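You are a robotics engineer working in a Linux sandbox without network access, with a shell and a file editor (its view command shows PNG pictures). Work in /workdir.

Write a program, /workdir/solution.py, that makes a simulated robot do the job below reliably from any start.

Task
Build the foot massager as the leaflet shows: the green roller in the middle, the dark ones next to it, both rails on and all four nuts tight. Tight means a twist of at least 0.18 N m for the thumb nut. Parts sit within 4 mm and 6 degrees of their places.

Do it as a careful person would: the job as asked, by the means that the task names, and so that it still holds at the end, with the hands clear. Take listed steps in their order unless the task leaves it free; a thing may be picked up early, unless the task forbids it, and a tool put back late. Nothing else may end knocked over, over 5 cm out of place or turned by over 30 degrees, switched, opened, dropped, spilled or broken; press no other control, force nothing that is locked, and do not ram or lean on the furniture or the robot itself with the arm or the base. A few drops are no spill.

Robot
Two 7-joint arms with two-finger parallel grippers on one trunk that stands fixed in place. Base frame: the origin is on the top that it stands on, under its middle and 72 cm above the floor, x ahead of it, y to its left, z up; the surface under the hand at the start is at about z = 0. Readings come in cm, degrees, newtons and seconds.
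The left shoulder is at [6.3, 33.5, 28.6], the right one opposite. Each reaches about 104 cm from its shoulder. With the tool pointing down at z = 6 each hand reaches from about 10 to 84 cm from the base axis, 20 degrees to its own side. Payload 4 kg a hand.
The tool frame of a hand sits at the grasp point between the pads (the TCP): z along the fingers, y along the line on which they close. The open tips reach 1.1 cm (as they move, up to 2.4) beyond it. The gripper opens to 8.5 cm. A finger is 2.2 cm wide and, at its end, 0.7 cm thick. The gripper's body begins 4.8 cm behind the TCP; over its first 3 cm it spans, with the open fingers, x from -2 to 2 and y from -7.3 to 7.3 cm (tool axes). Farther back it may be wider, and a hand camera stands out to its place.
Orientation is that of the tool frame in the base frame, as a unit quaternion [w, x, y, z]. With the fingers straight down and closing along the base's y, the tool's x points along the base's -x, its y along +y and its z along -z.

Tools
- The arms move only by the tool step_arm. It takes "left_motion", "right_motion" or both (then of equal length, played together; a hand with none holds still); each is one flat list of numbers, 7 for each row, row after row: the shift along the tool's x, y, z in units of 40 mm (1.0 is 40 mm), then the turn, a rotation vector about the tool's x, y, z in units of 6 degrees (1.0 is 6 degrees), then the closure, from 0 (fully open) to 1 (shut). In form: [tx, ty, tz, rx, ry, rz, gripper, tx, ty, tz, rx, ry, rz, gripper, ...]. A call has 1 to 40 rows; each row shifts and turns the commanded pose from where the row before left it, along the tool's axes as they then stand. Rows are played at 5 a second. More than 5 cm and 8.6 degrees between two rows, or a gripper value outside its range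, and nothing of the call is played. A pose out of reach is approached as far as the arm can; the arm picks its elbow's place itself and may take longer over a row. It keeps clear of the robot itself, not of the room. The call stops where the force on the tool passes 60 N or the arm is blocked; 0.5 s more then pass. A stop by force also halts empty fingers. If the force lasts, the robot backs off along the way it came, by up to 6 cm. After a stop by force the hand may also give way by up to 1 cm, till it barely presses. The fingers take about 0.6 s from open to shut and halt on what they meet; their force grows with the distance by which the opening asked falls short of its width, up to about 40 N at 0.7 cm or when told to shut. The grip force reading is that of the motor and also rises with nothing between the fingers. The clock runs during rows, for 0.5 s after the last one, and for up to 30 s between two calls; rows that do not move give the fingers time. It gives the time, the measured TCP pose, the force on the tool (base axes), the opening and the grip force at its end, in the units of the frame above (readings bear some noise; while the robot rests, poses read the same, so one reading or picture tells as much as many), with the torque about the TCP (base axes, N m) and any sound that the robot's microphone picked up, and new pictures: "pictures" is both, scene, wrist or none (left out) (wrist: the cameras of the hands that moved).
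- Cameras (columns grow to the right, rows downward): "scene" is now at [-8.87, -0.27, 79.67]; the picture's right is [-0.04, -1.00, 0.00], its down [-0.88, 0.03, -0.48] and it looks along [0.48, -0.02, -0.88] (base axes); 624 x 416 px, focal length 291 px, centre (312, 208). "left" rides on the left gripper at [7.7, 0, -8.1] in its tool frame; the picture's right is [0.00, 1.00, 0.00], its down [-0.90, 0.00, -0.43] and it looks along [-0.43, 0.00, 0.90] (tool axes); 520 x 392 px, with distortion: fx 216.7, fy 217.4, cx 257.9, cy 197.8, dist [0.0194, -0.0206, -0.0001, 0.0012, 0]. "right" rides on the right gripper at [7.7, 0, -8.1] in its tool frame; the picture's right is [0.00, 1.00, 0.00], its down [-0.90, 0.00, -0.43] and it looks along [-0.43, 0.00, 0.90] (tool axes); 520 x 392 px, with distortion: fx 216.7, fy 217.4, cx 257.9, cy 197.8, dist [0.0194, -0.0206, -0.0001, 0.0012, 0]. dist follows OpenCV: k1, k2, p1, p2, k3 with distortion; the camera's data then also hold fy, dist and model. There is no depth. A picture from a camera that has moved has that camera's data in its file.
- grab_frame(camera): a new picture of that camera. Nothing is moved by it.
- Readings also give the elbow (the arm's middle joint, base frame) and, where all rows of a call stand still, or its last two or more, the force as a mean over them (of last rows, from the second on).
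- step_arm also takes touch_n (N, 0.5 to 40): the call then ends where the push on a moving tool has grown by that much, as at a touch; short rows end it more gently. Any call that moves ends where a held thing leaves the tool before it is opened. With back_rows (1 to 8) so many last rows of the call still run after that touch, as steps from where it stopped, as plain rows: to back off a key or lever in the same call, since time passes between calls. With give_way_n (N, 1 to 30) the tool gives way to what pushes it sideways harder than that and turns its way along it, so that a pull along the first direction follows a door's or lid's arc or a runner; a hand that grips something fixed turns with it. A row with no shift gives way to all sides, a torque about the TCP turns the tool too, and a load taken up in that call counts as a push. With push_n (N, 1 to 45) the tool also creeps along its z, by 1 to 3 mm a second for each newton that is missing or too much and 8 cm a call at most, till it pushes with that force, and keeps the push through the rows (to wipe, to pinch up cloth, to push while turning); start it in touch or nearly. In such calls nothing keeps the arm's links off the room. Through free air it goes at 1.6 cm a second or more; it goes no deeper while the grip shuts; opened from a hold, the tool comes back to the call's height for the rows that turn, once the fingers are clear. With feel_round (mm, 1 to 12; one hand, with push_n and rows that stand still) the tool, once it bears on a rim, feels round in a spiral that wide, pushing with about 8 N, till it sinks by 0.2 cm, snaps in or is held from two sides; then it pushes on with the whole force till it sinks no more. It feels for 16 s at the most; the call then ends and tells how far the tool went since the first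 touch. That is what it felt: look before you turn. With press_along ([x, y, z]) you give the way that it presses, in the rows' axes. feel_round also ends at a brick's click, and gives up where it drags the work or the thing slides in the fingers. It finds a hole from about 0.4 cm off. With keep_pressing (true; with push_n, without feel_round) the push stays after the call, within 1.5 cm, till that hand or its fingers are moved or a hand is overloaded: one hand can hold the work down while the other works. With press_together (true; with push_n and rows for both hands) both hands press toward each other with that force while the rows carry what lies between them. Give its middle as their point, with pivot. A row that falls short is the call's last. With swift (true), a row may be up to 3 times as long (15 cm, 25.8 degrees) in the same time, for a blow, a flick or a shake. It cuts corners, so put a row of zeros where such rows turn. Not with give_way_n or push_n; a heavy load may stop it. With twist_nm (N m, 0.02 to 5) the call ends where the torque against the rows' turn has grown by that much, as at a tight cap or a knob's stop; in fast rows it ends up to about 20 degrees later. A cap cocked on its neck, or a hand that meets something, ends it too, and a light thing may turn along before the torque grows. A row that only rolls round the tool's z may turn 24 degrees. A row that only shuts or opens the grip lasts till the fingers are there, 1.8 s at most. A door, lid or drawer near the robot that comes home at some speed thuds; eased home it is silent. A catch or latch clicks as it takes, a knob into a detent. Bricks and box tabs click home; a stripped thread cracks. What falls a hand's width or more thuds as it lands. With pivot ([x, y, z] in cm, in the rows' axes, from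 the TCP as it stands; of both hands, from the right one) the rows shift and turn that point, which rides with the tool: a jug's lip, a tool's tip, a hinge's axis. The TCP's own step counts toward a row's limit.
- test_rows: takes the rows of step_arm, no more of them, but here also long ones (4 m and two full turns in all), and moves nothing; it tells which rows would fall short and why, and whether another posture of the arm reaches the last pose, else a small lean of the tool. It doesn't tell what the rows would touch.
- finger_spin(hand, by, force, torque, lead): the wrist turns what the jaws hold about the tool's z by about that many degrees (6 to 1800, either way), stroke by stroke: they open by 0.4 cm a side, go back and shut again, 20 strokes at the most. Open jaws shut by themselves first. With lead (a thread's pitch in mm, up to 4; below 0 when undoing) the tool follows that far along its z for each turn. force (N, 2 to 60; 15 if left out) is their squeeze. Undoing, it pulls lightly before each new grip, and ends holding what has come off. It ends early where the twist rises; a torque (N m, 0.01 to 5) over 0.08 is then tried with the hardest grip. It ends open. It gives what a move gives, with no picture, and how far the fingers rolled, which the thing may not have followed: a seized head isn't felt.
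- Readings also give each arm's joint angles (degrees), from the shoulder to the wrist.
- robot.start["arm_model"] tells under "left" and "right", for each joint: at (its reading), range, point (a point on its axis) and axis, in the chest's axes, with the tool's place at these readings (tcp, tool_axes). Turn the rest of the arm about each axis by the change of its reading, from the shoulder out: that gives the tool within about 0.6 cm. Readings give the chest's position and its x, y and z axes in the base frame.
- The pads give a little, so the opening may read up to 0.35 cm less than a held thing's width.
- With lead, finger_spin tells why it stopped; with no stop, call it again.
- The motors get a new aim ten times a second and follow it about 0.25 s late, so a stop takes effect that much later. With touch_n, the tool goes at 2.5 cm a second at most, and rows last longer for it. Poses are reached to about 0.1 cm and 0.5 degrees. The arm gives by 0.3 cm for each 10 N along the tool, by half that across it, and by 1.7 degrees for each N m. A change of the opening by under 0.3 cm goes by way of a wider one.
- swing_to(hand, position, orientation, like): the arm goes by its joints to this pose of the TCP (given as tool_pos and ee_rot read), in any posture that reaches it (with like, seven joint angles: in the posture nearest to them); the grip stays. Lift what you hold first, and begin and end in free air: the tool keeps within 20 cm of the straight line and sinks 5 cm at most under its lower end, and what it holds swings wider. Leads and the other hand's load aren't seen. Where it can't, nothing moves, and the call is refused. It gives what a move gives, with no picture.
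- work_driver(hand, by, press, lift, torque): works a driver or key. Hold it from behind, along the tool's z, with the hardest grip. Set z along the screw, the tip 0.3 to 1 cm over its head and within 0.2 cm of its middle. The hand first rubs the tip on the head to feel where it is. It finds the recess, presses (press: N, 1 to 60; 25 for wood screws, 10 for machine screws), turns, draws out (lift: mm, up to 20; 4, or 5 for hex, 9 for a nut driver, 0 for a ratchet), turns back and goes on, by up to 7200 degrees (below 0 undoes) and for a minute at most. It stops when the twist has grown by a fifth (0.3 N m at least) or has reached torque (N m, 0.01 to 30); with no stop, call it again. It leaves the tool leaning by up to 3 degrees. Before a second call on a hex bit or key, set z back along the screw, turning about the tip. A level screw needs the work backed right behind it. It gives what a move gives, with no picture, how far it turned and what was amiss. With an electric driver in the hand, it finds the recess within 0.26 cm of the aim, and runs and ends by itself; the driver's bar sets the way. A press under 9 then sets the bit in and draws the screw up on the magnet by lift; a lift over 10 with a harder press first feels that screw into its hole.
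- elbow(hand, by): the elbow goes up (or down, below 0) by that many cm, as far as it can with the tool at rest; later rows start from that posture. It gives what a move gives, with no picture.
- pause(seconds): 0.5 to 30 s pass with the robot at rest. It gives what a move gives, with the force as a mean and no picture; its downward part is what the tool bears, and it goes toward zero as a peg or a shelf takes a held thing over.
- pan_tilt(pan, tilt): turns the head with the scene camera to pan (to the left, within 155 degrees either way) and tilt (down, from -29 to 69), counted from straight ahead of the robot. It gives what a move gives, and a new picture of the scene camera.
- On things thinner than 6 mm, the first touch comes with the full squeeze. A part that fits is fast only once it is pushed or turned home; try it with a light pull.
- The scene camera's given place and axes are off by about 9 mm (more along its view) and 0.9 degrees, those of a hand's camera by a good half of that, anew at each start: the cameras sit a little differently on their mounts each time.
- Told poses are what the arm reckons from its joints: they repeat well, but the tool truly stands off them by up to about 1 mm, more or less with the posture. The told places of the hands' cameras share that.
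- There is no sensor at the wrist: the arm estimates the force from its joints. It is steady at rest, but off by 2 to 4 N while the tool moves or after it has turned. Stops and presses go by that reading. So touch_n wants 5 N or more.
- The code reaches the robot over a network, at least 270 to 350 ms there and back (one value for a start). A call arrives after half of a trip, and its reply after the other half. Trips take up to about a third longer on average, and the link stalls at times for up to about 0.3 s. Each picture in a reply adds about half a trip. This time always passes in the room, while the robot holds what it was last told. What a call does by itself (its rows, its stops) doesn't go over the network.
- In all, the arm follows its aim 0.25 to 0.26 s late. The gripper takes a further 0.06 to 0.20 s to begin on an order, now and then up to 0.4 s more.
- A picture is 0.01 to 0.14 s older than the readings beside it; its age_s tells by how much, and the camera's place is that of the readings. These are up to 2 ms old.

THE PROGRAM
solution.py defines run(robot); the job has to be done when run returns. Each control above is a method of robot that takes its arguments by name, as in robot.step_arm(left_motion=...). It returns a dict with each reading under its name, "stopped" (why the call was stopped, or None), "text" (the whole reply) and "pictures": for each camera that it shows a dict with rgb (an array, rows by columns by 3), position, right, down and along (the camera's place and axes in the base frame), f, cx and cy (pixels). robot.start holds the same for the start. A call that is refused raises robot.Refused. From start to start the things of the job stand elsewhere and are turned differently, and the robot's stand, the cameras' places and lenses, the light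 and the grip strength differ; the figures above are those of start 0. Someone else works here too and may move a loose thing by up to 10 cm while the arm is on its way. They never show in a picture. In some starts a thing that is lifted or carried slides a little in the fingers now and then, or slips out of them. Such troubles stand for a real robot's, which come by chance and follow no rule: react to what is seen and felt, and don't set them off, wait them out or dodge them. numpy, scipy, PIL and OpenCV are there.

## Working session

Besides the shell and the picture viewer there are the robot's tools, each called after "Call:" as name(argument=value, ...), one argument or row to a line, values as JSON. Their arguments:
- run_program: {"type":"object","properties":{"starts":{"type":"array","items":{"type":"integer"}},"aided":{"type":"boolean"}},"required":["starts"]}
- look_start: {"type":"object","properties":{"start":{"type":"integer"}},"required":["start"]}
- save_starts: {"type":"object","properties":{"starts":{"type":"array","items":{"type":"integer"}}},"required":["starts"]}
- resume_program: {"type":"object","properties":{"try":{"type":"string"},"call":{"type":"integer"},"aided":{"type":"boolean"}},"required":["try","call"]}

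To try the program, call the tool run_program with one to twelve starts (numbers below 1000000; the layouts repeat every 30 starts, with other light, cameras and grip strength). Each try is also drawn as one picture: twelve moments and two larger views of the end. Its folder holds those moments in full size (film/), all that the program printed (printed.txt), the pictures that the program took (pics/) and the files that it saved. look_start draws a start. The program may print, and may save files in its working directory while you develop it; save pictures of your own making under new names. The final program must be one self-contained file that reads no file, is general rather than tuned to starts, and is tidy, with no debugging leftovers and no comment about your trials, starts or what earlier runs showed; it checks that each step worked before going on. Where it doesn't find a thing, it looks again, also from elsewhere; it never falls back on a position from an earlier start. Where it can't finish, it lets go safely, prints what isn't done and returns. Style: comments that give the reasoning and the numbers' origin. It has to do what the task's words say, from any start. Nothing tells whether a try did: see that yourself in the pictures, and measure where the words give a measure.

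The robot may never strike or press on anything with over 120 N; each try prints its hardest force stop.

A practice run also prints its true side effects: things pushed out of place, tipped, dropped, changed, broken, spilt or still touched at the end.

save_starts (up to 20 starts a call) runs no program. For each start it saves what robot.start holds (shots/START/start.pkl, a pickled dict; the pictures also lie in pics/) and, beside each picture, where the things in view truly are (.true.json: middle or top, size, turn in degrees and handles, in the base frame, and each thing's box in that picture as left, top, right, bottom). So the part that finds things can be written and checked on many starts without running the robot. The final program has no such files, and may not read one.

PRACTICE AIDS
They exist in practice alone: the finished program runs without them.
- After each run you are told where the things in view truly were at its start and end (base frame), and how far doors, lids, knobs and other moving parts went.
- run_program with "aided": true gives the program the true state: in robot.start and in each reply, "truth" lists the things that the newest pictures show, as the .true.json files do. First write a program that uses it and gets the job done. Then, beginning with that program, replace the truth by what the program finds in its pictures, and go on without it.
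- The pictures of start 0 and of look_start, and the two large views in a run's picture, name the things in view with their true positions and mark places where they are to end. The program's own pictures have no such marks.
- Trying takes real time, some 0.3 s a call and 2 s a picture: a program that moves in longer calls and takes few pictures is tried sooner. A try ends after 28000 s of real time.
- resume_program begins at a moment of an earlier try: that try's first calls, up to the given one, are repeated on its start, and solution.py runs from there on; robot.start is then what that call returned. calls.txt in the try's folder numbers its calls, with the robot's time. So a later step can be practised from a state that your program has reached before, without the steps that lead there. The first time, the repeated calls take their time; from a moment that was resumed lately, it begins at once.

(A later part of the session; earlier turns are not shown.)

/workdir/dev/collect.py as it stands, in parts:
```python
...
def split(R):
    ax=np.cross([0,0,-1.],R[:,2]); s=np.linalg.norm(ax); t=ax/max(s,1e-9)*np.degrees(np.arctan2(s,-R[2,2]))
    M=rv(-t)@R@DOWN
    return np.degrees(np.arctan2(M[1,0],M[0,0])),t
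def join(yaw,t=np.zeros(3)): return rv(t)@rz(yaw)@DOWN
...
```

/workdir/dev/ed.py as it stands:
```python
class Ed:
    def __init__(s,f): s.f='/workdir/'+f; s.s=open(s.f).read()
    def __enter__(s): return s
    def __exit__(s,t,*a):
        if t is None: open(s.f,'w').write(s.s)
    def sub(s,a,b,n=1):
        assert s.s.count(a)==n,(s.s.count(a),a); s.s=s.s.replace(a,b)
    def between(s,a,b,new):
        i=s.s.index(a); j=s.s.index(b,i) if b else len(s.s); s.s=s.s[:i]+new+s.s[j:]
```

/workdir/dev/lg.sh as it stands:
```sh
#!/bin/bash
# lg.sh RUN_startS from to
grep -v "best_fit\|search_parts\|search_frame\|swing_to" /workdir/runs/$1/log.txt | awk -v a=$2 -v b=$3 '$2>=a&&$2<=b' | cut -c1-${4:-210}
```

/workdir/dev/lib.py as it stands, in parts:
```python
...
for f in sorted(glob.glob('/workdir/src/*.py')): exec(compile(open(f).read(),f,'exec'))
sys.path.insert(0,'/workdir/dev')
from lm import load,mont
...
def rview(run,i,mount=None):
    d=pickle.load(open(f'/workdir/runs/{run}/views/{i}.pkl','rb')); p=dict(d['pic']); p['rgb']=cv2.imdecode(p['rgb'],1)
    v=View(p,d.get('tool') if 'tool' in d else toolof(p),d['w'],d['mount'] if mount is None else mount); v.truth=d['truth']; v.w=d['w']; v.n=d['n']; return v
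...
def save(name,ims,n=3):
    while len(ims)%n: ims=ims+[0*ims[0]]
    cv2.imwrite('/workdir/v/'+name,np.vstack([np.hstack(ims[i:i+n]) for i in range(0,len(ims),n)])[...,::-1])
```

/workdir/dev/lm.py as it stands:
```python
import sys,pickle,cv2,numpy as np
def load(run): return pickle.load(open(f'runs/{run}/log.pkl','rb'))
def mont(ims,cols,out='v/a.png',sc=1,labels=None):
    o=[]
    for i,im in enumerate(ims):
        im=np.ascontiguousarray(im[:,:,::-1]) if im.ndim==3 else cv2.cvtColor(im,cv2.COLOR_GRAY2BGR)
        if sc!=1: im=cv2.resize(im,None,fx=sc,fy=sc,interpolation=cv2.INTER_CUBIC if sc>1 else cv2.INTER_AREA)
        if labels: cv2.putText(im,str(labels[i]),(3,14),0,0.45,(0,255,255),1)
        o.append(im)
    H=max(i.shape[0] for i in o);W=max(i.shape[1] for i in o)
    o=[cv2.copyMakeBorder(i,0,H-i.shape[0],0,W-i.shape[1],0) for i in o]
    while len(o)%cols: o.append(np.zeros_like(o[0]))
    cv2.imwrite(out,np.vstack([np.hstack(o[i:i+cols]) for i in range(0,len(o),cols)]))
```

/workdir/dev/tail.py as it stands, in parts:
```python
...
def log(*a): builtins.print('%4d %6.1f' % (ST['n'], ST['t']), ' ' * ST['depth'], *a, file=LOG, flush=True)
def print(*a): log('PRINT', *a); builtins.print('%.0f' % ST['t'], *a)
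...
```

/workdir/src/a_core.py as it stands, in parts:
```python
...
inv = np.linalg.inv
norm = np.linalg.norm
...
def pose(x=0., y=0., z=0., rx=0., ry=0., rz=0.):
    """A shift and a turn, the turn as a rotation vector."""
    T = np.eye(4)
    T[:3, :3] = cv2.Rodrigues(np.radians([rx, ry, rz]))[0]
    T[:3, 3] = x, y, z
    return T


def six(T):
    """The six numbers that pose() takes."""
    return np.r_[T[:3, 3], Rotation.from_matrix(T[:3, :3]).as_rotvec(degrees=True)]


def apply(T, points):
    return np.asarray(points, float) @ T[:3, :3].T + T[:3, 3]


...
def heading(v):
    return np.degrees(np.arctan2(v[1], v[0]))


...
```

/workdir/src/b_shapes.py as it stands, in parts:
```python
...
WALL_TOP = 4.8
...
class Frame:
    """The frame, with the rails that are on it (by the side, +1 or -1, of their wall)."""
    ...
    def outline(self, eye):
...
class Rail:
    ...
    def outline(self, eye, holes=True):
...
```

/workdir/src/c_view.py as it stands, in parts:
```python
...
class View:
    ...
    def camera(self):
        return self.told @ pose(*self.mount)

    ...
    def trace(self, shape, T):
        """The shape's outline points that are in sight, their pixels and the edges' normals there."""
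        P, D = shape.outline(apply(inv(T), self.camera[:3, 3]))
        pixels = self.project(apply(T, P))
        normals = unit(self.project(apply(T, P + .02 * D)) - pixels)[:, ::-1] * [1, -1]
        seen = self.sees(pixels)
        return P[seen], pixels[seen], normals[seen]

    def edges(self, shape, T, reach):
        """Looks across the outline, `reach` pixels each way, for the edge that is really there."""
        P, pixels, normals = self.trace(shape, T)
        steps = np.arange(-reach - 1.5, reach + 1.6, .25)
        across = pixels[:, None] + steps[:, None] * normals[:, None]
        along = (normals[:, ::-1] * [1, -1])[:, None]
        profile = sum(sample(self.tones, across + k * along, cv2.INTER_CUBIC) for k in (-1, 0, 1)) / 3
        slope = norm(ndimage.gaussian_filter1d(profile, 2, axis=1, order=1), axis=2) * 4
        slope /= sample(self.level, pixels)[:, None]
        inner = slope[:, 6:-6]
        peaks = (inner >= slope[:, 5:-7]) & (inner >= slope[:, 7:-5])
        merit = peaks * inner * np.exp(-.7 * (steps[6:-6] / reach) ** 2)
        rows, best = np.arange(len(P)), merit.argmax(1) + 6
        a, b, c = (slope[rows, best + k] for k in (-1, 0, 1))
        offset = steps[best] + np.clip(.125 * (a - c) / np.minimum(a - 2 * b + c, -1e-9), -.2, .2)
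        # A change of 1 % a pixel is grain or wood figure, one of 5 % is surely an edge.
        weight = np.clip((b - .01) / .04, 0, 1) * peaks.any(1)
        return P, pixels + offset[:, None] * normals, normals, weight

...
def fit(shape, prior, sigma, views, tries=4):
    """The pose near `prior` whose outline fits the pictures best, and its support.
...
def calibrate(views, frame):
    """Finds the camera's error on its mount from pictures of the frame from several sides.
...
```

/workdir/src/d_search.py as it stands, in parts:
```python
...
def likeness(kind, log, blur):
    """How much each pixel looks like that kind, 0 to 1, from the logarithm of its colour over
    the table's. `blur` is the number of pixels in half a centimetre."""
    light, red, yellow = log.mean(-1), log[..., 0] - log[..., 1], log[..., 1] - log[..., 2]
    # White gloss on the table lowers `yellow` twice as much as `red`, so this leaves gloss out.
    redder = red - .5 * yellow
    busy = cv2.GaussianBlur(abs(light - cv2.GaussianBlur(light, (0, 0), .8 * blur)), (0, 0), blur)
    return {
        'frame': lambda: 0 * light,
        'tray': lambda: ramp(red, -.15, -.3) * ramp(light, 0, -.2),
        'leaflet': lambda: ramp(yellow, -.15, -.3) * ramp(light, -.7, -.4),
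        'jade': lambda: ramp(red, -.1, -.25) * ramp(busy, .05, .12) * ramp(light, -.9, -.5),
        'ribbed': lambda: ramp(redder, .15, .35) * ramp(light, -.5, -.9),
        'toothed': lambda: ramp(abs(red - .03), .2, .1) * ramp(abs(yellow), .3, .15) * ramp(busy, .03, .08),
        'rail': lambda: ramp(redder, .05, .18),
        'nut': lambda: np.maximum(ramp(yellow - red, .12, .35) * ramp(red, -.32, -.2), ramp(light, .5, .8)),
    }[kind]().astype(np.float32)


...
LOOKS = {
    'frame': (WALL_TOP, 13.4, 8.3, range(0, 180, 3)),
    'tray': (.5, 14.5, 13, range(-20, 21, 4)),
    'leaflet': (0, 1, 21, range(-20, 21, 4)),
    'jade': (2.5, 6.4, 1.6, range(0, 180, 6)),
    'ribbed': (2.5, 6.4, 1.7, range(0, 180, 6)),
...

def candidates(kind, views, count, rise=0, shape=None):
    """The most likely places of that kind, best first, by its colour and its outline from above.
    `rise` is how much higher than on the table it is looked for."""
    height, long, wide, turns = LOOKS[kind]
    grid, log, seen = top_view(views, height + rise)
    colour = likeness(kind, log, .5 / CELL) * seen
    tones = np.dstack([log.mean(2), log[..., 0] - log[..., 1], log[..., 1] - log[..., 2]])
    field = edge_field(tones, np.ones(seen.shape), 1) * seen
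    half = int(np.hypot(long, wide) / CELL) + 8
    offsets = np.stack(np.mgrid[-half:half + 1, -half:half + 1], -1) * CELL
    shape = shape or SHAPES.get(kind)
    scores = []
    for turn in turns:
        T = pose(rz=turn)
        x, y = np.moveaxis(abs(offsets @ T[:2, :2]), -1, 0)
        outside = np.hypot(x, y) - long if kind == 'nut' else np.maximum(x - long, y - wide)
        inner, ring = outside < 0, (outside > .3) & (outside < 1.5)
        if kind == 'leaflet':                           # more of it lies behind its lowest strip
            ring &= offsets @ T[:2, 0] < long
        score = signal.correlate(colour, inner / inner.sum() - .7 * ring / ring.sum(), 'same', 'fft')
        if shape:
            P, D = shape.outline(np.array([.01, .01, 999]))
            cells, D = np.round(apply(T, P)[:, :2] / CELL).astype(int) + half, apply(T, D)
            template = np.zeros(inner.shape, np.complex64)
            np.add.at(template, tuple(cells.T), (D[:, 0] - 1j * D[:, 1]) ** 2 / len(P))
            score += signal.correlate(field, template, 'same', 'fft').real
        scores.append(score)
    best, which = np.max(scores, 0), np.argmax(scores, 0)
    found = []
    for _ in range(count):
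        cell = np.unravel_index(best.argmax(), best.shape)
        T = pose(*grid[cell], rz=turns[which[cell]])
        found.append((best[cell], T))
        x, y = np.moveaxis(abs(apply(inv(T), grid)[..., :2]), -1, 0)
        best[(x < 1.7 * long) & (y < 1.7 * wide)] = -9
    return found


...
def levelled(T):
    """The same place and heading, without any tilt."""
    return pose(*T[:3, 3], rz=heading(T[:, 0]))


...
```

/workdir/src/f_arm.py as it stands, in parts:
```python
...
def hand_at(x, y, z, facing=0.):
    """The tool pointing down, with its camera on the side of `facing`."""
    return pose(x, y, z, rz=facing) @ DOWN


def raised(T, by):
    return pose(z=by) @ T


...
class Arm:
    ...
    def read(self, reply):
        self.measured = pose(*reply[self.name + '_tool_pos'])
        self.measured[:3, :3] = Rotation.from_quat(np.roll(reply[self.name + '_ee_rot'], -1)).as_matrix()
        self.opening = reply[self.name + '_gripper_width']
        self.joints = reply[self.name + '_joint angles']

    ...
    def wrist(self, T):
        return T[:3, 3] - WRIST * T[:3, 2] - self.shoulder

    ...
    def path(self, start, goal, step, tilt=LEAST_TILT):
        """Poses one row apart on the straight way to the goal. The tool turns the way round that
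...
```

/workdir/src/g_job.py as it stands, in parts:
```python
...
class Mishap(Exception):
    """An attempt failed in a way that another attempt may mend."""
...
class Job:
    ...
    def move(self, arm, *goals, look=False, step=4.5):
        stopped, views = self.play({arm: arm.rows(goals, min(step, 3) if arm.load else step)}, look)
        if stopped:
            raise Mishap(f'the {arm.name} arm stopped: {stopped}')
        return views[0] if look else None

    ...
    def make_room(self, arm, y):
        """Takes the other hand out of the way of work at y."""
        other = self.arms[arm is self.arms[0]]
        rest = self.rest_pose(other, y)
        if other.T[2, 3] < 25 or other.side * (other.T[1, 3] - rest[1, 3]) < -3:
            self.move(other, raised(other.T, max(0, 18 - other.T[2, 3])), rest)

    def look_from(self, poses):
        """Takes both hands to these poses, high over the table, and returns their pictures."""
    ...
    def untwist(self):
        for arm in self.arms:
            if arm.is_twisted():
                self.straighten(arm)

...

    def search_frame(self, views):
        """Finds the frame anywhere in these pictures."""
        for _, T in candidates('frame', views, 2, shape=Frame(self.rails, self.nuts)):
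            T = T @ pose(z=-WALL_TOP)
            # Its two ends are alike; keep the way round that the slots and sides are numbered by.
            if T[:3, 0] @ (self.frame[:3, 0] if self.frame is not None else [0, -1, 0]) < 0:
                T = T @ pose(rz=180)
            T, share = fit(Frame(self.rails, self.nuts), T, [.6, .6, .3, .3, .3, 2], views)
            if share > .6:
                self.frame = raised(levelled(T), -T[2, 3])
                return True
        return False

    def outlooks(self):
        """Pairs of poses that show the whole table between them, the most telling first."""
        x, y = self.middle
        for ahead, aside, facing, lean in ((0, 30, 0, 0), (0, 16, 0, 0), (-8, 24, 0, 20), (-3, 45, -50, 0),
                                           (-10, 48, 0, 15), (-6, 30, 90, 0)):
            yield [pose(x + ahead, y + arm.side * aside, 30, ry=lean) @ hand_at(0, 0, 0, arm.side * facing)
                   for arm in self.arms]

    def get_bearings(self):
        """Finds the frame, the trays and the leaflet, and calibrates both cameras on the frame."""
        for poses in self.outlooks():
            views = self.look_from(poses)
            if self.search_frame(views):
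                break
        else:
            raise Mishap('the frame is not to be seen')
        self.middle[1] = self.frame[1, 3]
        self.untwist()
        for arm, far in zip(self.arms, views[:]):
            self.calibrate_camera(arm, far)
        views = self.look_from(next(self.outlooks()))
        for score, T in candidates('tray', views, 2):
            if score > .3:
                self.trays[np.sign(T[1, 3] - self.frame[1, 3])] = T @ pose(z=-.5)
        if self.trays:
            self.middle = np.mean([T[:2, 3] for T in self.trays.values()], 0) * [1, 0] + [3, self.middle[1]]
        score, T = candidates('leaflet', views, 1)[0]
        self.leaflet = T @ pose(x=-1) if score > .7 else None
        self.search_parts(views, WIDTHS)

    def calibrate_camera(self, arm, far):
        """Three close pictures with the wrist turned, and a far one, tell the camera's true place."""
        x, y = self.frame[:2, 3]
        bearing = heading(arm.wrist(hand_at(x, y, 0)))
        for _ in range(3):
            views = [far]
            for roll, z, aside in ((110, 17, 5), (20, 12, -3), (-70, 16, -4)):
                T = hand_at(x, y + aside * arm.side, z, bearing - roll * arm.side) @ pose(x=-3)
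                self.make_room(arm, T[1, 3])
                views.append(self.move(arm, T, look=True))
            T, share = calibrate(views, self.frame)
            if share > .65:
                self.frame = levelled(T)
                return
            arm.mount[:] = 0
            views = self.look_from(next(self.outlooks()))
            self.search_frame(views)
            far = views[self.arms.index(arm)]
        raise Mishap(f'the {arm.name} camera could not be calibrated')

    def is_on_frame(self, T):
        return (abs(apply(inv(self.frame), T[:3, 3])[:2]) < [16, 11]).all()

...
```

```bash
cd /workdir && cat > /tmp/e.py <<'E'
import sys; sys.path.insert(0,'/workdir/dev')
from ed import Ed
with Ed('src/d_search.py') as e:
    e.sub("        'frame': lambda: 0 * light,\n","        'frame': lambda: -.3 * np.maximum(likeness('tray', log, blur), likeness('leaflet', log, blur)),\n")
    e.sub("""        if kind == 'leaflet':                           # more of it lies behind its lowest strip
            ring &= offsets @ T[:2, 0] < long
        score = signal.correlate(colour, inner / inner.sum() - .7 * ring / ring.sum(), 'same', 'fft')
""","""        if kind == 'leaflet':                           # more of it lies behind its lowest strip
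            ring &= offsets @ T[:2, 0] < long
        contrast = 0 if kind == 'frame' else .7         # the frame has the table's own colour
        score = signal.correlate(colour, inner / inner.sum() - contrast * ring / ring.sum(), 'same', 'fft')
""")
    e.sub("""    found = []
    for _ in range(count):""","""    # The frame also matches itself a slot further on, so its neighbours stay in the running.
    apart = (3, 3) if kind == 'frame' else (1.7 * long, 1.7 * wide)
    found = []
    for _ in range(count):""")
    e.sub("""        x, y = np.moveaxis(abs(apply(inv(T), grid)[..., :2]), -1, 0)
        best[(x < 1.7 * long) & (y < 1.7 * wide)] = -9
""","""        best[(abs(apply(inv(T), grid)[..., :2]) < apart).all(2)] = -9
""")
with Ed('src/c_view.py') as e:
    e.sub('''    def edges(self, shape, T, reach):''','''    def share_in_sight(self, shape, T):
        return len(self.trace(shape, T)[0]) / len(shape.outline(apply(inv(T), self.camera[:3, 3]))[0])

    def edges(self, shape, T, reach):''')
with Ed('src/g_job.py') as e:
    e.between("    def search_frame(self, views):","    def outlooks(self):",'''    def search_frame(self, views):
        """Finds the frame anywhere in these pictures."""
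        shape, rated = Frame(self.rails, self.nuts), []
        for _, T in candidates('frame', views, 6, shape=shape):
            T = T @ pose(z=-WALL_TOP)
            # Each picture is fitted by itself, as the cameras may not agree yet.
            fits = [fit(shape, T, [.6, .6, .5, 1, 1, 2], [view], 2) for view in views]
            seen = [view.share_in_sight(shape, place) for view, (place, _) in zip(views, fits)]
            rated.append((np.dot(seen, [share for _, share in fits]), sum(seen), T))
        matched, seen, T = max(rated, key=lambda rating: rating[0])
        if seen < .5 or matched < .62 * seen:
            return False
        # Its two ends are alike; keep the way round that the slots and sides are numbered by.
        if T[:3, 0] @ (self.frame[:3, 0] if self.frame is not None else [0, -1, 0]) < 0:
            T = T @ pose(rz=180)
        T, _ = fit(shape, T, [.6, .6, .3, .3, .3, 2], views)
        self.frame = raised(levelled(T), -T[2, 3])
        return True

''')
    e.between("        for poses in self.outlooks():\n            views = self.look_from(poses)\n            if self.search_frame(views):","        views = self.look_from(next(self.outlooks()))\n        for score, T in candidates('tray'",'''        for poses in self.outlooks():
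            try:
                views = self.look_from(poses)
                if self.search_frame(views):
                    self.middle[1] = self.frame[1, 3]
                    self.untwist()
                    for arm, far in zip(self.arms, views):
                        self.calibrate_camera(arm, far)
                    break
            except Mishap as mishap:
                print(f'Looking again: {mishap}.')
        else:
            raise Mishap('the frame is not to be seen')
''')
    e.between("        x, y = self.frame[:2, 3]\n        bearing","    def is_on_frame",'''        x, y = self.frame[:2, 3]
        bearing, views = heading(arm.wrist(hand_at(x, y, 0))), [far]
        for roll, z, aside in ((110, 17, 5), (20, 12, -3), (-70, 16, -4)):
            T = hand_at(x, y + aside * arm.side, z, bearing - roll * arm.side) @ pose(x=-3)
            self.make_room(arm, T[1, 3])
            views.append(self.move(arm, T, look=True))
        T, share = calibrate(views, self.frame)
        if share < .65:
            arm.mount[:] = 0
            raise Mishap(f'the {arm.name} camera could not be calibrated')
        self.frame = levelled(T)

''')
E
python /tmp/e.py; grep -h "calibrate" runs/02[01]*/log.txt runs/019*/log.txt | awk '{print $(NF-6), $0}' | grep -o "> [01]\.[0-9][0-9]\]" | sort | uniq -c | head -30
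cat > /tmp/a.py <<'E'
exec(open('/workdir/dev/lib.py').read())
import os,re
cv2.setNumThreads(1)
class R: start=None
n=0
for run in sorted(glob.glob('/workdir/runs/02[01]_start*'))[int(sys.argv[1])::2]:
    run=os.path.basename(run); last=None
    if not os.path.exists(f'/workdir/runs/{run}/state'): continue
    states=sorted(int(f[:-4]) for f in os.listdir(f'/workdir/runs/{run}/state'))
    done=set()
    for l in open(f'/workdir/runs/{run}/log.txt'):
        m=re.search(r'search_frame \[ \[v(\d+) v(\d+)\]\] -> (\w+)',l)
        if not m or int(l.split()[0])<15: continue
        st=max(s for s in states if s<=int(l.split()[0]))
        own,arms=pickle.load(open(f'/workdir/runs/{run}/state/{st}.pkl','rb'))
        j=Job.__new__(Job); j.__dict__.update(own); key=(len(j.slots),len(j.rails),len(j.nuts))
        if key in done: continue
        done.add(key)
        vs=[rview(run,int(i)) for i in m.groups()[:2]]; old=j.frame
        shape=Frame(j.rails,j.nuts); L=[]
        for _, T in candidates('frame', vs, 6, shape=shape):
            T = T @ pose(z=-WALL_TOP)
            if T[:3,0]@old[:3,0]<0: T=T@pose(rz=180)
            fits = [fit(shape, T, [.6, .6, .5, 1, 1, 2], [view], 2) for view in vs]
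            seen = [view.share_in_sight(shape, place) for view, (place, _) in zip(vs, fits)]
            L.append((np.dot(seen, [share for _, share in fits]), sum(seen), norm(T[:2,3]-old[:2,3])))
        L.sort(reverse=True)
        ok=j.search_frame(vs)
        print(run[4:],key,m.group(3),ok,six(inv(old)@j.frame)[[0,1,5]],' | '.join('%.2f s%.2f d%.1f'%(a,a/max(b,.01),c) for a,b,c in L[:2]),flush=True)
E
(python /tmp/a.py 0 > /tmp/o0 2>&1 & python /tmp/a.py 1 > /tmp/o1 2>&1; wait); cat /tmp/o0 /tmp/o1
```

```text
      2 > 0.00]
      1 > 0.44]
      1 > 0.78]
      3 > 0.79]
      1 > 0.80]
      3 > 0.81]
      3 > 0.82]
      7 > 0.83]
      8 > 0.84]
      6 > 0.85]
      4 > 0.86]
      7 > 0.87]
      4 > 0.88]
      3 > 0.89]
start77 (5, 2, 0) True True [ 0.06 -0.07 -0.05] 1.45 s0.82 d0.6 | 1.24 s0.71 d2.7
start82 (5, 2, 0) True True [-0.06  0.01 -0.09] 1.63 s0.86 d0.5 | 1.43 s0.75 d3.2
start88 (3, 0, 0) True True [-0.1   0.05  0.03] 1.61 s0.81 d0.0 | 1.11 s0.61 d5.5
start69 (2, 0, 0) True True [-0.04 -0.04  0.04] 1.41 s0.81 d0.1 | 1.07 s0.63 d14.7
start69 (5, 0, 0) True True [ 0.   -0.01 -0.03] 1.34 s0.79 d0.0 | 0.99 s0.62 d5.5
start69 (5, 1, 0) False False [0. 0. 0.] 0.28 s0.41 d71.5 | 0.28 s0.45 d71.8
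start72 (0, 0, 0) True True [-0.01 -0.04 -0.  ] 1.53 s0.81 d0.1 | 1.15 s0.63 d5.6
start72 (5, 1, 0) False False [ 0. -0.  0.] 0.51 s0.51 d50.6 | 0.49 s0.49 d50.6
start72 (5, 2, 2) False True [ 0.04 -0.08 -0.11] 1.58 s0.83 d0.5 | 0.58 s0.58 d50.7
start74 (2, 0, 0) True True [-0.08 -0.03  0.07] 1.30 s0.77 d0.2 | 0.96 s0.58 d5.6
start74 (3, 0, 0) True True [ 0.06 -0.   -0.01] 1.30 s0.77 d0.1 | 0.95 s0.57 d5.7
start74 (5, 0, 0) True True [-0.05 -0.05 -0.04] 1.14 s0.68 d0.2 | 0.86 s0.53 d5.6
start78 (0, 0, 0) True True [-0.11  0.    0.31] 1.54 s0.82 d0.2 | 1.10 s0.60 d5.5
start78 (3, 0, 0) True True [-0.04 -0.    0.09] 1.54 s0.79 d0.1 | 1.08 s0.60 d5.5
start78 (5, 0, 0) True True [-0.02 -0.01 -0.02] 1.55 s0.80 d0.1 | 1.12 s0.62 d5.7
start78 (5, 2, 0) True True [-0.09 -0.03 -0.05] 1.51 s0.80 d0.4 | 1.36 s0.72 d2.8
start78 (5, 2, 2) True True [-0.02 -0.07 -0.2 ] 1.46 s0.77 d0.3 | 1.26 s0.68 d5.8
start79 (5, 2, 0) True True [-0.03 -0.08  0.19] 1.50 s0.82 d0.5 | 1.33 s0.73 d2.8
start87 (5, 1, 0) False True [ 0.01 14.69  0.07] 1.44 s0.80 d2.2 | 0.94 s0.56 d15.2
start87 (5, 2, 0) True True [ 0.06 -0.08 -0.13] 1.39 s0.83 d0.6 | 1.23 s0.74 d3.0
start70 (0, 0, 0) True True [ -3.61 -47.72  77.32] 0.69 s0.84 d48.1 | 0.67 s0.44 d11.1
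start73 (2, 0, 0) True True [ 0.09 -0.06  0.18] 1.47 s0.76 d0.1 | 1.08 s0.59 d5.6
start73 (3, 0, 0) True True [ 0.05 -0.01 -0.05] 1.45 s0.75 d0.1 | 1.08 s0.59 d5.7
start73 (5, 2, 0) True True [-0.04 -0.03 -0.17] 1.46 s0.82 d0.7 | 1.41 s0.79 d2.5
start76 (5, 2, 0) True True [ 0.04 -0.1  -0.13] 1.42 s0.82 d0.5 | 1.26 s0.73 d2.9
start76 (5, 2, 3) True True [ 0.06 -0.04 -0.19] 1.40 s0.79 d0.5 | 1.34 s0.75 d2.8
start80 (5, 1, 0) False True [-0.04  0.    0.07] 1.43 s0.75 d1.6 | 0.29 s0.38 d43.6
start80 (5, 2, 0) True True [-0.05 -0.03 -0.05] 1.53 s0.81 d0.6 | 1.34 s0.71 d3.1
start80 (5, 2, 2) True True [-0.01  0.08 -0.01] 1.57 s0.82 d0.5 | 1.37 s0.72 d3.1
```

```bash
cd /workdir && cat > /tmp/e.py <<'E'
import sys; sys.path.insert(0,'/workdir/dev')
from ed import Ed
with Ed('src/d_search.py') as e:
    e.sub("""def candidates(kind, views, count, rise=0, shape=None):""","""def candidates(kind, views, count, rise=0, shape=None, about=0):""")
    e.sub("""    `rise` is how much higher than on the table it is looked for.\"\"\"
    height, long, wide, turns = LOOKS[kind]
""","""    `rise` is how much higher than on the table it is looked for, `about` its likely heading.\"\"\"
    height, long, wide, turns = LOOKS[kind]
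    turns = about + np.array(turns)
""")
    e.sub("'frame': (WALL_TOP, 13.4, 8.3, range(0, 180, 3)),","'frame': (WALL_TOP, 13.4, 8.3, range(-90, 90, 3)),")
with Ed('src/g_job.py') as e:
    e.between("    def search_frame(self, views):","    def outlooks(self):",'''    def search_frame(self, views):
        """Finds the frame anywhere in these pictures."""
        shape, rated = Frame(self.rails, self.nuts), []
        # Its two ends are alike; keep the way round that the slots and sides are numbered by.
        known = [] if self.frame is None else [self.frame]
        about = heading(known[0][:, 0]) if known else -90
        for T in known + [raised(T, -WALL_TOP) for _, T in candidates('frame', views, 6, shape=shape, about=about)]:
            # Each picture is fitted by itself, as the cameras may not agree yet.
            fits = [fit(shape, T, [.6, .6, .5, 1, 1, 2], [view], 2) for view in views]
            seen = [view.share_in_sight(shape, place) for view, (place, _) in zip(views, fits)]
            rated.append((np.dot(seen, [share for _, share in fits]), sum(seen), T))
        matched, seen, T = max(rated, key=lambda rating: rating[0] + .05 * (rating[2] is self.frame))
        if seen < .5 or matched < .62 * seen:
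            return False
        T, _ = fit(shape, T, [.6, .6, .3, .3, .3, 2], views)
        self.frame = raised(levelled(T), -T[2, 3])
        return True

''')
E
python /tmp/e.py
python - <<'E'
s=open('/tmp/a.py').read()
s=s.replace("candidates('frame', vs, 6, shape=shape)","candidates('frame', vs, 6, shape=shape,about=heading(old[:,0]))").replace("        if key in done: continue","        if key in done or key[1]!=1: continue")
open('/tmp/a.py','w').write(s)
E
(python /tmp/a.py 0 > /tmp/o0 2>&1 & python /tmp/a.py 1 > /tmp/o1 2>&1; wait); cat /tmp/o0 /tmp/o1; dev/lg.sh 021_start69 350 700 200 | grep -v "set_fingers\|fit_frame" | head -120
```

```text
start69 (5, 1, 0) False True [-0.03 -0.1  -0.19] 1.37 s0.79 d0.3 | 1.09 s0.58 d4.1
start72 (5, 1, 0) False True [ 0.07 -0.04 -0.02] 1.24 s0.66 d1.7 | 0.96 s0.53 d5.2
start87 (5, 1, 0) False True [ 0.04 -0.   -0.17] 1.45 s0.80 d0.1 | 1.12 s0.62 d3.2
start80 (5, 1, 0) False True [-0.03 -0.    0.07] 1.39 s0.71 d2.3 | 1.38 s0.75 d2.3
 110  356.4   feel [ right] -> 0.00 <39.39 -35.32 3.49 f-1.2 l1> at <39.35 -35.29 3.47 f-1.3 l1>
 112  359.4   INJECT rail 13 19
 113  365.4   FELL <33.70 0.07 11.15 f83.7 l0> TRUE [35.2, -7.2, 6.3] y-117.0 t127
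 113  365.4  PRINT Trying again: the rail slipped out of the fingers.
 113  365.4  > clear_up [] real 404 cpu 82
 115  368.6  STATE
 115  368.6  > mount_rail [ 1] real 406 cpu 82
 115  368.6   > survey [ rail] real 406 cpu 82
 117  378.9   plan [ rail [1] [left right]] -> 2.5 left <33.74 41.24 3.60 f0.3 l18> grip[2.8 0.  2.3 0.  0.  0. ] w3.6 gap0.48 
 117  378.9   plan [ rail [1] [left right]] -> 28.3 right <27.56 42.55 2.75 f-175.4 l14> grip[ 3.   0.   2.3  0.   4.  -0. ] w3.6 gap-0.28 
 121  392.8   fit_loose [rail [v46 v47 v48]] -> <31.03 41.50 2.12 h-0.0 s1.1> TRUE [31.0, 41.5, 2.2] y0.0 t0
 121  392.8   plan [ rail [1] [left]] -> 1.1 left <33.84 41.46 4.25 f-0.0 l1> grip[2.8 0.  2.1 0.  0.  0. ] w3.6 gap0.84 
 122  398.2   fit_loose [rail [v46 v47 v48 v49]] -> <31.03 41.51 2.11 h-0.1 s1.0> TRUE [31.0, 41.5, 2.2] y0.0 t0
 122  398.2   plan [ rail [1] [left]] -> 1.1 left <33.83 41.47 4.24 f-0.1 l1> grip[2.8 0.  2.1 0.  0.  0. ] w3.6 gap0.82 
 124  407.0   feel [ left] -> 0.00 <33.83 41.47 4.24 f-0.1 l1> at <33.88 41.44 4.20 f-0.2 l1>
 127  415.0   see_load [ left v50] -> None in tool [-2.86  0.02  2.08  0.    0.07  0.09] TRUE [33.3, 0.0, 8.3] y-90.0 t1
 129  419.0   feel [ left 0.30] -> 1.25 <35.94 -2.89 8.52 f-90.0 l0> at <36.02 -2.86 9.77 f-89.9 l0>
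 130  420.0   see_load [ left v51] -> None in tool [-2.9   0.04  2.07  0.    0.3   0.06] TRUE [35.9, 0.0, 7.7] y-90.0 t1
 132  423.4   see_load [ left v52] -> None in tool [-2.88  0.02  2.05  0.    0.41  0.12] TRUE [33.3, 0.0, 8.2] y-90.0 t1
 134  427.2   feel [ left 0.30] -> 1.28 <35.94 -2.90 8.47 f-89.9 l0> at <35.96 -2.93 9.75 f-89.8 l0>
 135  428.2   see_load [ left v53] -> None in tool [-2.86  0.05  2.09 -0.    0.61  0.04] TRUE [36.0, 0.0, 7.7] y-90.0 t1
 137  431.4   see_load [ left v54] -> None in tool [-2.88  0.03  2.08 -0.    0.75  0.04] TRUE [33.3, 0.0, 8.2] y-90.0 t1
 139  435.4   feel [ left 0.30] -> 1.15 <35.95 -3.03 8.49 f-90.0 l1> at <35.98 -3.04 9.64 f-90.4 l1>
 140  436.5   see_load [ left v55] -> None in tool [-2.87  0.02  2.11 -0.    0.67  0.05] TRUE [36.0, -0.1, 7.5] y-90.0 t1
 142  439.7   see_load [ left v56] -> None in tool [-2.85  0.01  2.11 -0.    0.81  0.11] TRUE [33.3, 0.0, 8.2] y-90.0 t1
 144  443.6   feel [ left 0.30] -> 1.03 <35.92 -2.81 8.49 f-90.0 l1> at <35.98 -2.86 9.52 f-90.0 l0>
 145  444.7   see_load [ left v57] -> None in tool [-2.86  0.    2.1  -0.01  1.1   0.15] TRUE [35.9, 0.2, 7.5] y-90.0 t1
 147  448.0   see_load [ left v58] -> None in tool [-2.85  0.01  2.12 -0.01  1.13  0.11] TRUE [33.3, 0.0, 8.1] y-90.0 t1
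 149  452.2   feel [ left 0.30] -> 1.02 <36.03 -2.94 8.49 f-89.9 l1> at <36.02 -2.91 9.51 f-89.8 l1>
 150  453.2   see_load [ left v59] -> None in tool [-2.86 -0.01  2.13 -0.01  1.28  0.01] TRUE [36.0, 0.0, 7.5] y-90.0 t1
 152  456.6   see_load [ left v60] -> None in tool [-2.89 -0.01  2.14 -0.01  1.31  0.06] TRUE [33.3, 0.0, 8.2] y-90.0 t1
 154  460.6   feel [ left 0.30] -> 1.05 <35.81 -2.96 8.51 f-90.0 l1> at <35.88 -2.95 9.56 f-90.3 l1>
 155  461.6   see_load [ left v61] -> None in tool [-2.85  0.03  2.16 -0.01  1.51  0.11] TRUE [35.9, 0.0, 7.5] y-90.0 t1
 157  464.7   see_load [ left v62] -> None in tool [-2.84  0.06  2.17 -0.01  1.55  0.01] TRUE [33.3, 0.0, 8.3] y-90.0 t1
 159  468.7   feel [ left 0.30] -> 0.97 <36.10 -3.09 8.56 f-90.0 l2> at <36.11 -3.12 9.53 f-89.7 l1>
 160  469.7   see_load [ left v63] -> None in tool [-2.86  0.03  2.16 -0.01  1.66  0.16] TRUE [36.1, -0.2, 7.5] y-90.0 t1
 162  473.1   see_load [ left v64] -> None in tool [-2.88  0.02  2.14 -0.01  1.64  0.17] TRUE [33.4, 0.0, 8.3] y-90.0 t1
 164  477.1   feel [ left 0.30] -> 1.04 <35.78 -2.81 8.52 f-89.8 l2> at <35.79 -2.90 9.55 f-90.2 l2>
 165  478.2   see_load [ left v65] -> None in tool [-2.9   0.04  2.16 -0.01  2.19  0.07] TRUE [35.8, 0.1, 7.4] y-90.0 t2
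 166  480.2  PRINT Trying again: the rail does not go onto its studs.
 166  480.2  > clear_up [] real 529 cpu 103
 166  480.2   > put_down [ left] real 529 cpu 103
 167  481.9    free_spot [ left] -> <13.00 -0.26 0.45 h-90.0 s0.0> 
 169  491.5    feel [ left 0.40] -> 0.23 <13.04 -3.25 2.30 f-89.9 l2> at <13.05 -3.21 2.53 f-90.0 l3>
 173  497.6  STATE
 173  497.6  > mount_rail [ 1] real 545 cpu 107
 173  497.6   > survey [ rail] real 545 cpu 107
 175  507.2   plan [ rail [1] [left right]] -> 2.0 right <13.14 2.61 2.57 f89.9 l1> grip[2.8 0.  2.1 0.  0.  0. ] w3.6 gap0.51 
 175  507.2   plan [ rail [1] [left right]] -> 51.6 right <35.91 -4.77 3.28 f42.0 l10> grip[ 4.7  0.   2.1  0.  -8.   0. ] w3.6 gap-0.85 
 179  525.6   fit_loose [rail [v70 v71 v72]] -> None TRUE [35.3, -7.1, 6.0] y-136.0 t141
 179  525.6  PRINT Trying again: the rail is not where it seemed to be.
 179  525.6  > clear_up [] real 577 cpu 123
 181  533.3  STATE
 181  533.3  > mount_rail [ 1] real 581 cpu 123
 181  533.3   > survey [ rail] real 581 cpu 123
 183  542.5   plan [ rail [1] [left right]] -> 26.1 left <12.97 -5.39 3.01 f-89.9 l6> grip[ 5.2  0.   2.5  0.   4.  -0. ] w2.9 gap-0.22 
 183  542.5   plan [ rail [1] [left right]] -> 53.9 left <36.53 -4.79 3.95 f42.3 l14> grip[5.  0.  2.3 0.  0.  0. ] w3.6 gap-0.88 
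 183  542.5   plan [ rail [1] [left right]] -> 4.2 right <15.49 2.35 3.99 f77.8 l4> grip[ 3.   0.   2.3  0.   4.  -0. ] w3.6 gap0.50 
 186  563.6   fit_loose [rail [v77 v78]] -> None TRUE [13.1, -0.2, 0.5] y-90.0 t0
 186  563.6  PRINT Trying again: the rail is not where it seemed to be.
 186  563.6  > clear_up [] real 619 cpu 142
 188  569.8  STATE
 188  569.8  > mount_rail [ 1] real 622 cpu 142
 188  569.8   > survey [ rail] real 622 cpu 142
 190  580.4   plan [ rail [1] [left right]] -> 2.1 left <13.66 -2.99 3.27 f-88.3 l2> grip[2.8 0.  2.1 0.  0.  0. ] w3.6 gap0.86 
 190  580.4   plan [ rail [1] [left right]] -> 52.9 left <35.96 -4.78 3.37 f42.0 l9> grip[ 4.9  0.   2.1  0.  -4.   0. ] w3.6 gap-0.87 
 190  580.4   plan [ rail [1] [left right]] -> 6.1 left <33.16 -8.74 8.11 f-135.1 l11> grip[2.8 0.  2.3 0.  0.  0. ] w2.9 gap0.16 
 190  580.4   plan [ rail [1] [left right]] -> 41.8 left <19.34 -6.32 6.40 f179.8 l13> grip[ 5.5  0.   2.5 -0.  12.   0. ] w3.6 gap-0.57 
 194  615.0   fit_loose [rail [v83 v84 v85]] -> <35.36 -7.13 6.05 h44.1 s39.5> TRUE [35.3, -7.1, 6.0] y-136.0 t141
 194  615.0   plan [ rail [1] [left]] -> 10.9 left <32.27 -8.16 8.42 f-131.7 l34> grip[ 3.2  0.   2.5  0.   8.  -0. ] w2.9 gap0.10 
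 195  628.1   fit_loose [rail [v83 v84 v85 v86]] -> <35.36 -7.12 6.04 h44.2 s39.5> TRUE [35.3, -7.1, 6.0] y-136.0 t141
 195  628.1   plan [ rail [1] [left]] -> 11.0 left <32.15 -8.29 8.41 f-130.5 l34> grip[ 3.3  0.   2.5 -0.  12.   0. ] w2.9 gap0.15 
 195  628.1   > drag [ rail <35.36 -7.12 6.04 h44.2 s39.5> 11.0 left <32.15 -8.29 8.41 f-130.5 l34> grip[ 3.3  0.   2.5 -0.  12.   0. ] w2.9 gap0.15] real 703 cpu 191
 197  643.7   feel [ left] -> 0.00 <32.15 -8.29 8.41 f-130.5 l34> at <32.18 -8.32 8.33 f-130.5 l35>
 200  650.6   see_load [ left v87] -> None in tool [-2.73  0.03  3.05 -0.12 12.05  0.13] TRUE [33.3, 0.1, 8.3] y-90.0 t176
 202  655.1   feel [ left 0.30] -> 0.00 <35.94 -3.31 8.86 f-89.9 l12> at <35.92 -3.32 8.86 f-89.7 l12>
 203  656.1   see_load [ left v88] -> None in tool [-2.82  0.01  2.89 -0.09  9.43  0.44] TRUE [35.9, 0.1, 6.6] y-90.0 t176
 205  659.3   see_load [ left v89] -> None in tool [-2.79 -0.01  2.9  -0.08  9.39  0.49] TRUE [33.3, 0.0, 8.3] y-90.0 t177
 207  663.7   feel [ left 0.30] -> 0.00 <35.93 -3.22 8.86 f-89.5 l9> at <35.94 -3.19 8.83 f-89.6 l10>
 208  664.7   see_load [ left v90] -> None in tool [-2.76  0.    2.92 -0.08  9.38  0.51] TRUE [35.9, 0.1, 6.4] y-90.0 t177
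 208  664.7   height_over [ left] -> 1.16 
 209  666.8   feel [ left 0.30] -> 0.00 <35.99 -3.21 7.44 f-89.5 l9> at <35.94 -3.22 7.70 f-89.8 l10>
 211  670.7  STATE
 211  670.7  > check_rail [ 1] real 738 cpu 192
 213  675.8    fit check_rail [v91 v92] [ 0.01  0.06  0.02  0.66  0.02 -0.24] 0.77 TRUE [35.9, 0.0, 5.3] y-90.0 t180
 213  675.8  STATE
 213  675.8  > mount_rail [ -1] real 742 cpu 193
 213  675.8   > shove_rollers [ -1] real 742 cpu 193
 216  684.1    feel [ left] -> 0.00 <28.60 11.19 5.46 f-0.1 l0> at <28.54 11.18 5.39 f0.0 l0>
 223  695.9    feel [ left] -> 0.00 <28.60 5.55 5.48 f-0.5 l0> at <28.58 5.61 5.44 f-0.3 l0>
```

```bash
cd /workdir && dev/lg.sh 021_start74 366 720 220 | grep -v "set_fingers\|fit_frame\|STATE\|clear_up" | head -60; grep -n "search_parts" runs/021_start74/log.txt | awk '$3>370' | head -3 | cut -c1-420
```

```text
 121  367.2   feel [ left] -> 0.00 <41.19 46.03 4.27 f2.0 l1> at <41.17 46.08 4.23 f1.8 l1>
 123  370.4   INJECT rail 13 21
 124  376.5   FELL <41.71 10.16 11.00 f-71.4 l0> TRUE [41.5, 18.1, 5.4] y-75.0 t19
 124  376.5  PRINT Trying again: the rail slipped out of the fingers.
 126  380.1  > mount_rail [ 1] real 431 cpu 85
 126  380.1   > survey [ rail] real 431 cpu 85
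 128  390.4   plan [ rail [1] [left right]] -> 1.8 right <40.42 -43.03 3.37 f-96.9 l5> grip[2.8 0.  2.1 0.  0.  0. ] w3.6 gap1.18 
 128  390.4   plan [ rail [1] [left right]] -> 2.3 right <41.15 20.08 4.18 f109.0 l9> grip[2.8 0.  2.1 0.  0.  0. ] w3.6 gap0.90 
 131  402.2   fit_loose [rail [v58 v59]] -> <41.42 18.10 1.80 h109.2 s18.3> TRUE [41.8, 18.5, 5.3] y-69.0 t19
 131  402.2   plan [ rail [1] [right]] -> 3.2 right <41.21 20.67 4.00 f109.2 l20> grip[ 2.7  0.   2.1  0.  -4.   0. ] w3.6 gap0.87 
 133  409.3   feel [ right] -> 0.00 <41.21 20.67 4.00 f109.2 l20> at <41.18 20.73 3.94 f109.3 l20>
 134  410.7  PRINT Trying again: the fingers did not close on the rail as they should.
 136  413.9  > mount_rail [ 1] real 466 cpu 95
 136  413.9   > survey [ rail] real 466 cpu 95
 137  420.8   plan [ rail [1] [left right]] -> 2.7 right <40.35 -43.04 3.34 f-97.0 l5> grip[2.8 0.  2.1 0.  0.  0. ] w3.6 gap1.20 
 137  420.8   plan [ rail [1] [left right]] -> 3.3 left <41.22 21.03 3.66 f111.5 l15> grip[2.8 0.  2.1 0.  0.  0. ] w3.6 gap0.82 
 139  432.7   fit_loose [rail [v62 v63]] -> None TRUE [42.7, 18.9, 5.0] y-64.0 t23
 139  432.7  PRINT Trying again: the rail is not where it seemed to be.
 141  438.5  > straighten [ right] real 491 cpu 101
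 143  446.3  > mount_rail [ 1] real 495 cpu 101
 143  446.3   > survey [ rail] real 495 cpu 101
 149  477.3   plan [ rail [1] [left right]] -> 2.8 right <40.40 -43.02 3.33 f-96.9 l5> grip[2.8 0.  2.1 0.  0.  0. ] w3.6 gap1.17 
 149  477.3   plan [ rail [1] [left right]] -> 23.5 left <41.64 20.61 4.14 f109.5 l20> grip[  2.3   0.    2.3  -0.  -12.   -0. ] w3.6 gap-0.19 
 149  477.3   plan [ rail [1] [left right]] -> 4.6 right <41.13 20.93 6.00 f118.6 l18> grip[ 2.5  0.   2.1  0.  -8.   0. ] w3.6 gap0.49 
 149  477.3   plan [ rail [1] [left right]] -> 4.9 right <48.96 1.27 3.54 f108.4 l8> grip[ 3.2  0.   2.1 -0.  12.   0. ] w3.6 gap0.36 
 152  494.2   fit_loose [rail [v76 v77 v78]] -> <40.74 -40.14 1.44 h82.8 s4.5> TRUE [40.7, -40.1, 1.5] y83.0 t4
 152  494.2   plan [ rail [1] [right]] -> 2.7 right <40.40 -43.08 3.35 f-97.1 l5> grip[2.8 0.  2.1 0.  0.  0. ] w3.6 gap1.22 
 154  503.0   feel [ right] -> 0.00 <40.40 -43.08 3.35 f-97.1 l5> at <40.47 -43.00 3.26 f-97.3 l5>
 157  513.8   see_load [ right v79] -> None in tool [-2.85  0.01  2.04  0.12  0.06  0.01] TRUE [41.6, 4.0, 8.3] y-89.0 t0
 159  518.2   feel [ right 0.30] -> 0.00 <44.17 7.11 8.44 f90.6 l0> at <44.11 7.10 8.45 f90.6 l0>
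 160  519.4   see_load [ right v80] -> None in tool [-2.85 -0.03  2.03  0.12  0.29  0.06] TRUE [44.2, 4.2, 6.5] y-89.0 t0
 160  519.4   height_over [ right] -> 1.23 
 161  521.7   feel [ right 0.30] -> 0.87 <44.20 7.11 6.96 f90.6 l0> at <44.15 7.18 7.83 f90.6 l0>
 163  524.7  > straighten [ right] real 576 cpu 126
 165  531.8  > check_rail [ 1] real 580 cpu 126
 167  541.7    fit check_rail [v81 v82] [ 0.06 -0.01  0.57  3.8   2.   -0.07] 0.79 TRUE [44.3, 4.3, 5.8] y-89.0 t4
 167  541.7   > shove_rollers [ 1] real 587 cpu 127
 170  550.2    feel [ left] -> 0.00 <36.72 15.37 5.49 f-179.2 l0> at <36.73 15.38 5.42 f-179.4 l0>
 177  562.8    feel [ left] -> 0.00 <36.78 9.78 5.51 f-179.2 l0> at <36.80 9.79 5.43 f-179.1 l0>
 184  575.4    feel [ left] -> 0.00 <36.83 4.19 5.45 f-179.2 l0> at <36.77 4.18 5.48 f-179.1 l0>
 191  587.8    feel [ left] -> 0.00 <36.92 -1.40 5.50 f-179.2 l0> at <36.93 -1.42 5.52 f-179.4 l0>
 198  599.5    feel [ left] -> 0.00 <36.99 -7.04 5.45 f-179.2 l0> at <36.92 -7.04 5.47 f-179.4 l0>
 204  618.6   CALL step_arm {'pictures': 'none'} None {'left hand out of reach, approached as far as the arm can': 'row 11 (row 11: joint 6, 7 at its end (1 is at the shoulder); short by 0.1 cm and 6.0 degrees)'} [37.17,
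 204  618.6  PRINT Trying again: the left arm stopped: out of reach.
 207  631.0  > check_rail [ 1] real 647 cpu 129
 209  637.6    fit check_rail [v88 v89] [ 0.04 -0.01  0.51  3.93  2.06 -0.25] 0.76 TRUE [44.3, 4.3, 5.8] y-89.0 t4
 209  637.6   > shove_rollers [ 1] real 652 cpu 129
 212  646.1    feel [ left] -> 0.00 <36.73 15.38 5.45 f-179.1 l0> at <36.74 15.41 5.46 f-179.1 l0>
 219  658.6    feel [ left] -> 0.00 <36.81 9.76 5.50 f-179.2 l0> at <36.78 9.82 5.49 f-179.2 l0>
 226  671.3    feel [ left] -> 0.00 <36.85 4.19 5.44 f-179.2 l0> at <36.80 4.16 5.45 f-179.2 l0>
 233  683.6    feel [ left] -> 0.00 <36.94 -1.41 5.52 f-179.2 l0> at <36.88 -1.35 5.53 f-179.2 l0>
 240  696.0    feel [ left] -> 0.00 <37.01 -7.02 5.47 f-179.3 l0> at <36.96 -7.01 5.46 f-179.1 l0>
 246  714.7   CALL step_arm {'pictures': 'none'} None {'left hand out of reach, approached as far as the arm can': 'row 11 (row 11: joint 6, 7 at its end (1 is at the shoulder); short by 0.1 cm and 6.0 degrees)'} [37.3, 
 246  714.7  PRINT Trying again: the left arm stopped: out of reach.
166: 127  383.6    search_parts [ [v54 v55] ] -> None rail[<40.69 -40.07 1.47 h83.0 s5.2>] nut[<26.46 -21.65 1.33 h-0.0 s0.6> <25.99 28.04 1.52 h0.0 s0.5> <25.95 35.98 1.40 h0.0 s0.7> <27.97 -16.66 1.73 h-0.0 s0.3>] trays [<36.00 -26.50 0.00 h0.0 s0.0> <36.00 36.50 0.00 h0.0 s0.0>] leaflet <52.50 6.25 0.00 h0.0 s0.0>
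167: 128  390.4    search_parts [ [v56 v57] ] -> None rail[<40.69 -40.07 1.47 h83.0 s5.2> <41.69 17.45 1.92 h108.7 s9.5>] nut[<26.46 -21.65 1.33 h-0.0 s0.6> <25.99 28.04 1.52 h0.0 s0.5> <25.95 35.98 1.40 h0.0 s0.7> <27.97 -16.66 1.73 h-0.0 s0.3>] trays [<36.00 -26.50 0.00 h0.0 s0.0> <36.00 36.50 0.00 h0.0 s0.0>] leaflet <52.50 6.25 0.00 h0.0 s0.0>
168: 128  390.4    search_parts [ [v56 v57] [rail]] -> None rail[<40.69 -40.07 1.47 h83.0 s5.2> <41.69 17.45 1.92 h108.7 s9.5>] nut[<26.46 -21.65 1.33 h-0.0 s0.6> <25.99 28.04 1.52 h0.0 s0.5> <25.95 35.98 1.40 h0.0 s0.7> <27.97 -16.66 1.73 h-0.0 s0.3>] trays [<36.00 -26.50 0.00 h0.0 s0.0> <36.00 36.50 0.00 h0.0 s0.0>] leaflet <52.50 6.25 0.00 h0.0 s0.0>
```

```bash
cd /workdir && for f in $(grep -l "slipped\|does not lie in the fingers" runs/0[01]*/log.txt runs/020*/log.txt); do echo == $f; grep -B3 -A1 "slipped\|does not lie in the fingers" $f | cut -c1-200 | head -12; done; ls runs | cut -c1-3 | uniq -c | tr '\n' ' '
```

```text
== runs/017_start11/log.txt
 151  362.5   plan [ nut [[-1 -1] [-1 1] [1 -1] [1 1]] [right]] -> [2.13 right <21.07 23.01 3.53 f75.0 l0> <0.00 0.00 2.10 f0.0 l0> 4.05] 
 153  367.1   feel [ right] -> 0.00 <21.07 23.01 3.53 f75.0 l0> at <21.00 23.02 3.52 f75.3 l0>
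 154  368.3   set_fingers [ right 0] -> None 2.53
 155  369.9  PRINT Trying again: the nut slipped out of the fingers.
 155  369.9  > clear_up [] real 340 cpu 40
== runs/019_start49/log.txt
 139  364.1   feel [ right] -> 0.00 <44.11 -47.33 2.73 f-1.7 l14> at <44.03 -47.38 2.81 f-1.5 l14>
 140  365.4   set_fingers [ right 0] -> None 2.09
 142  373.1   CALL step_arm {'pictures': 'wrist'} stopped in row 24 (right hand): the held thing left the tool; the commanded pose is now the measured one {'stopped in row 24 (right hand)': 'the held 
 142  373.1  PRINT Trying again: the rail slipped out of the fingers.
 142  373.1  > clear_up [] real 380 cpu 57
      1 002       1 004       1 005       1 006       1 007       1 008       1 009       1 010       1 011       1 012      12 014       3 015       2 016       8 017       1 018      10 019       8 020       8 021 
```

```bash
cd /workdir && awk '$1>=166 && $1<=208' runs/021_start74/joints.txt | awk 'NR<5||NR>34' | cut -c1-200; cat > /tmp/a.py <<'E'
exec(open('/workdir/dev/lib.py').read())
run='021_start74'
ims=[]
for i in (56,57,58,59,62,63):
    v=rview(run,i); ims.append(v.rgb.astype(np.uint8))
save('a.png',ims,3)
E
python /tmp/a.py
```

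```text
166 step_arm ([37.15, 7.2, 13.96], [3.1, 37.3, -55.3, 107.3, 37.2, 55.9, 13.7], 8.47, [-0.7, 0.1, 0.3]) None
167 step_arm ([47.11, 7.3, 14.05], [1.5, 45.3, -53.4, 91.4, 39.6, 64.2, 24.6], 8.47, [-0.6, 0.3, -0.1]) None
168 step_arm ([36.69, 15.41, 10.26], [-16.9, 50.7, -75.5, 119.0, 58.3, 61.5, 90.8], 4.67, [-3.1, 0.0, -0.4]) None
169 step_arm ([36.66, 15.41, 7.82], [-14.9, 52.4, -71.9, 120.6, 62.3, 58.6, 87.7], 4.67, [-2.0, 0.0, -0.2]) None
200 step_arm ([36.95, -7.02, 5.51], [19.6, 61.5, -62.5, 91.7, 59.3, 65.1, 82.0], 3.39, [2.5, -1.0, 0.0]) None
201 step_arm ([36.67, -7.03, 5.48], [19.8, 61.4, -62.5, 92.1, 59.3, 64.9, 81.5], 4.61, [-0.8, -0.8, 0.0]) None
202 step_arm ([36.7, -7.06, 9.52], [18.7, 58.5, -65.8, 90.3, 56.4, 69.3, 83.4], 4.61, [-0.4, -1.2, 0.4]) None
203 step_arm ([37.21, 1.15, 15.0], [47.7, 28.3, 3.6, 100.4, -2.5, 51.3, -157.7], 8.53, [0.8, 0.8, 0.2]) None
204 step_arm ([37.17, 1.21, 14.77], [85.6, 84.9, 119.6, 102.6, -77.8, 117.2, -175.2], 8.53, [-0.5, -1.0, -0.4]) None
205 step_arm ([37.21, 1.28, 14.77], [85.5, 84.8, 119.5, 102.5, -77.8, 117.2, -175.2], 8.53, [-0.6, -1.0, -0.6]) None
206 step_arm ([37.21, 1.28, 19.18], [80.0, 31.7, 53.0, 98.4, -28.1, 64.0, 104.9], 8.53, [1.2, 0.7, 0.7]) None
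207 step_arm ([37.23, 1.31, 19.75], [73.5, 28.0, 41.8, 97.7, -21.1, 62.2, 138.7], 8.53, [0.8, -0.3, -0.6]) None
208 step_arm ([37.24, 7.24, 14.17], [79.3, 34.9, 59.7, 109.9, -36.4, 56.8, 86.7], 8.53, [1.5, 0.8, 0.5]) None
```

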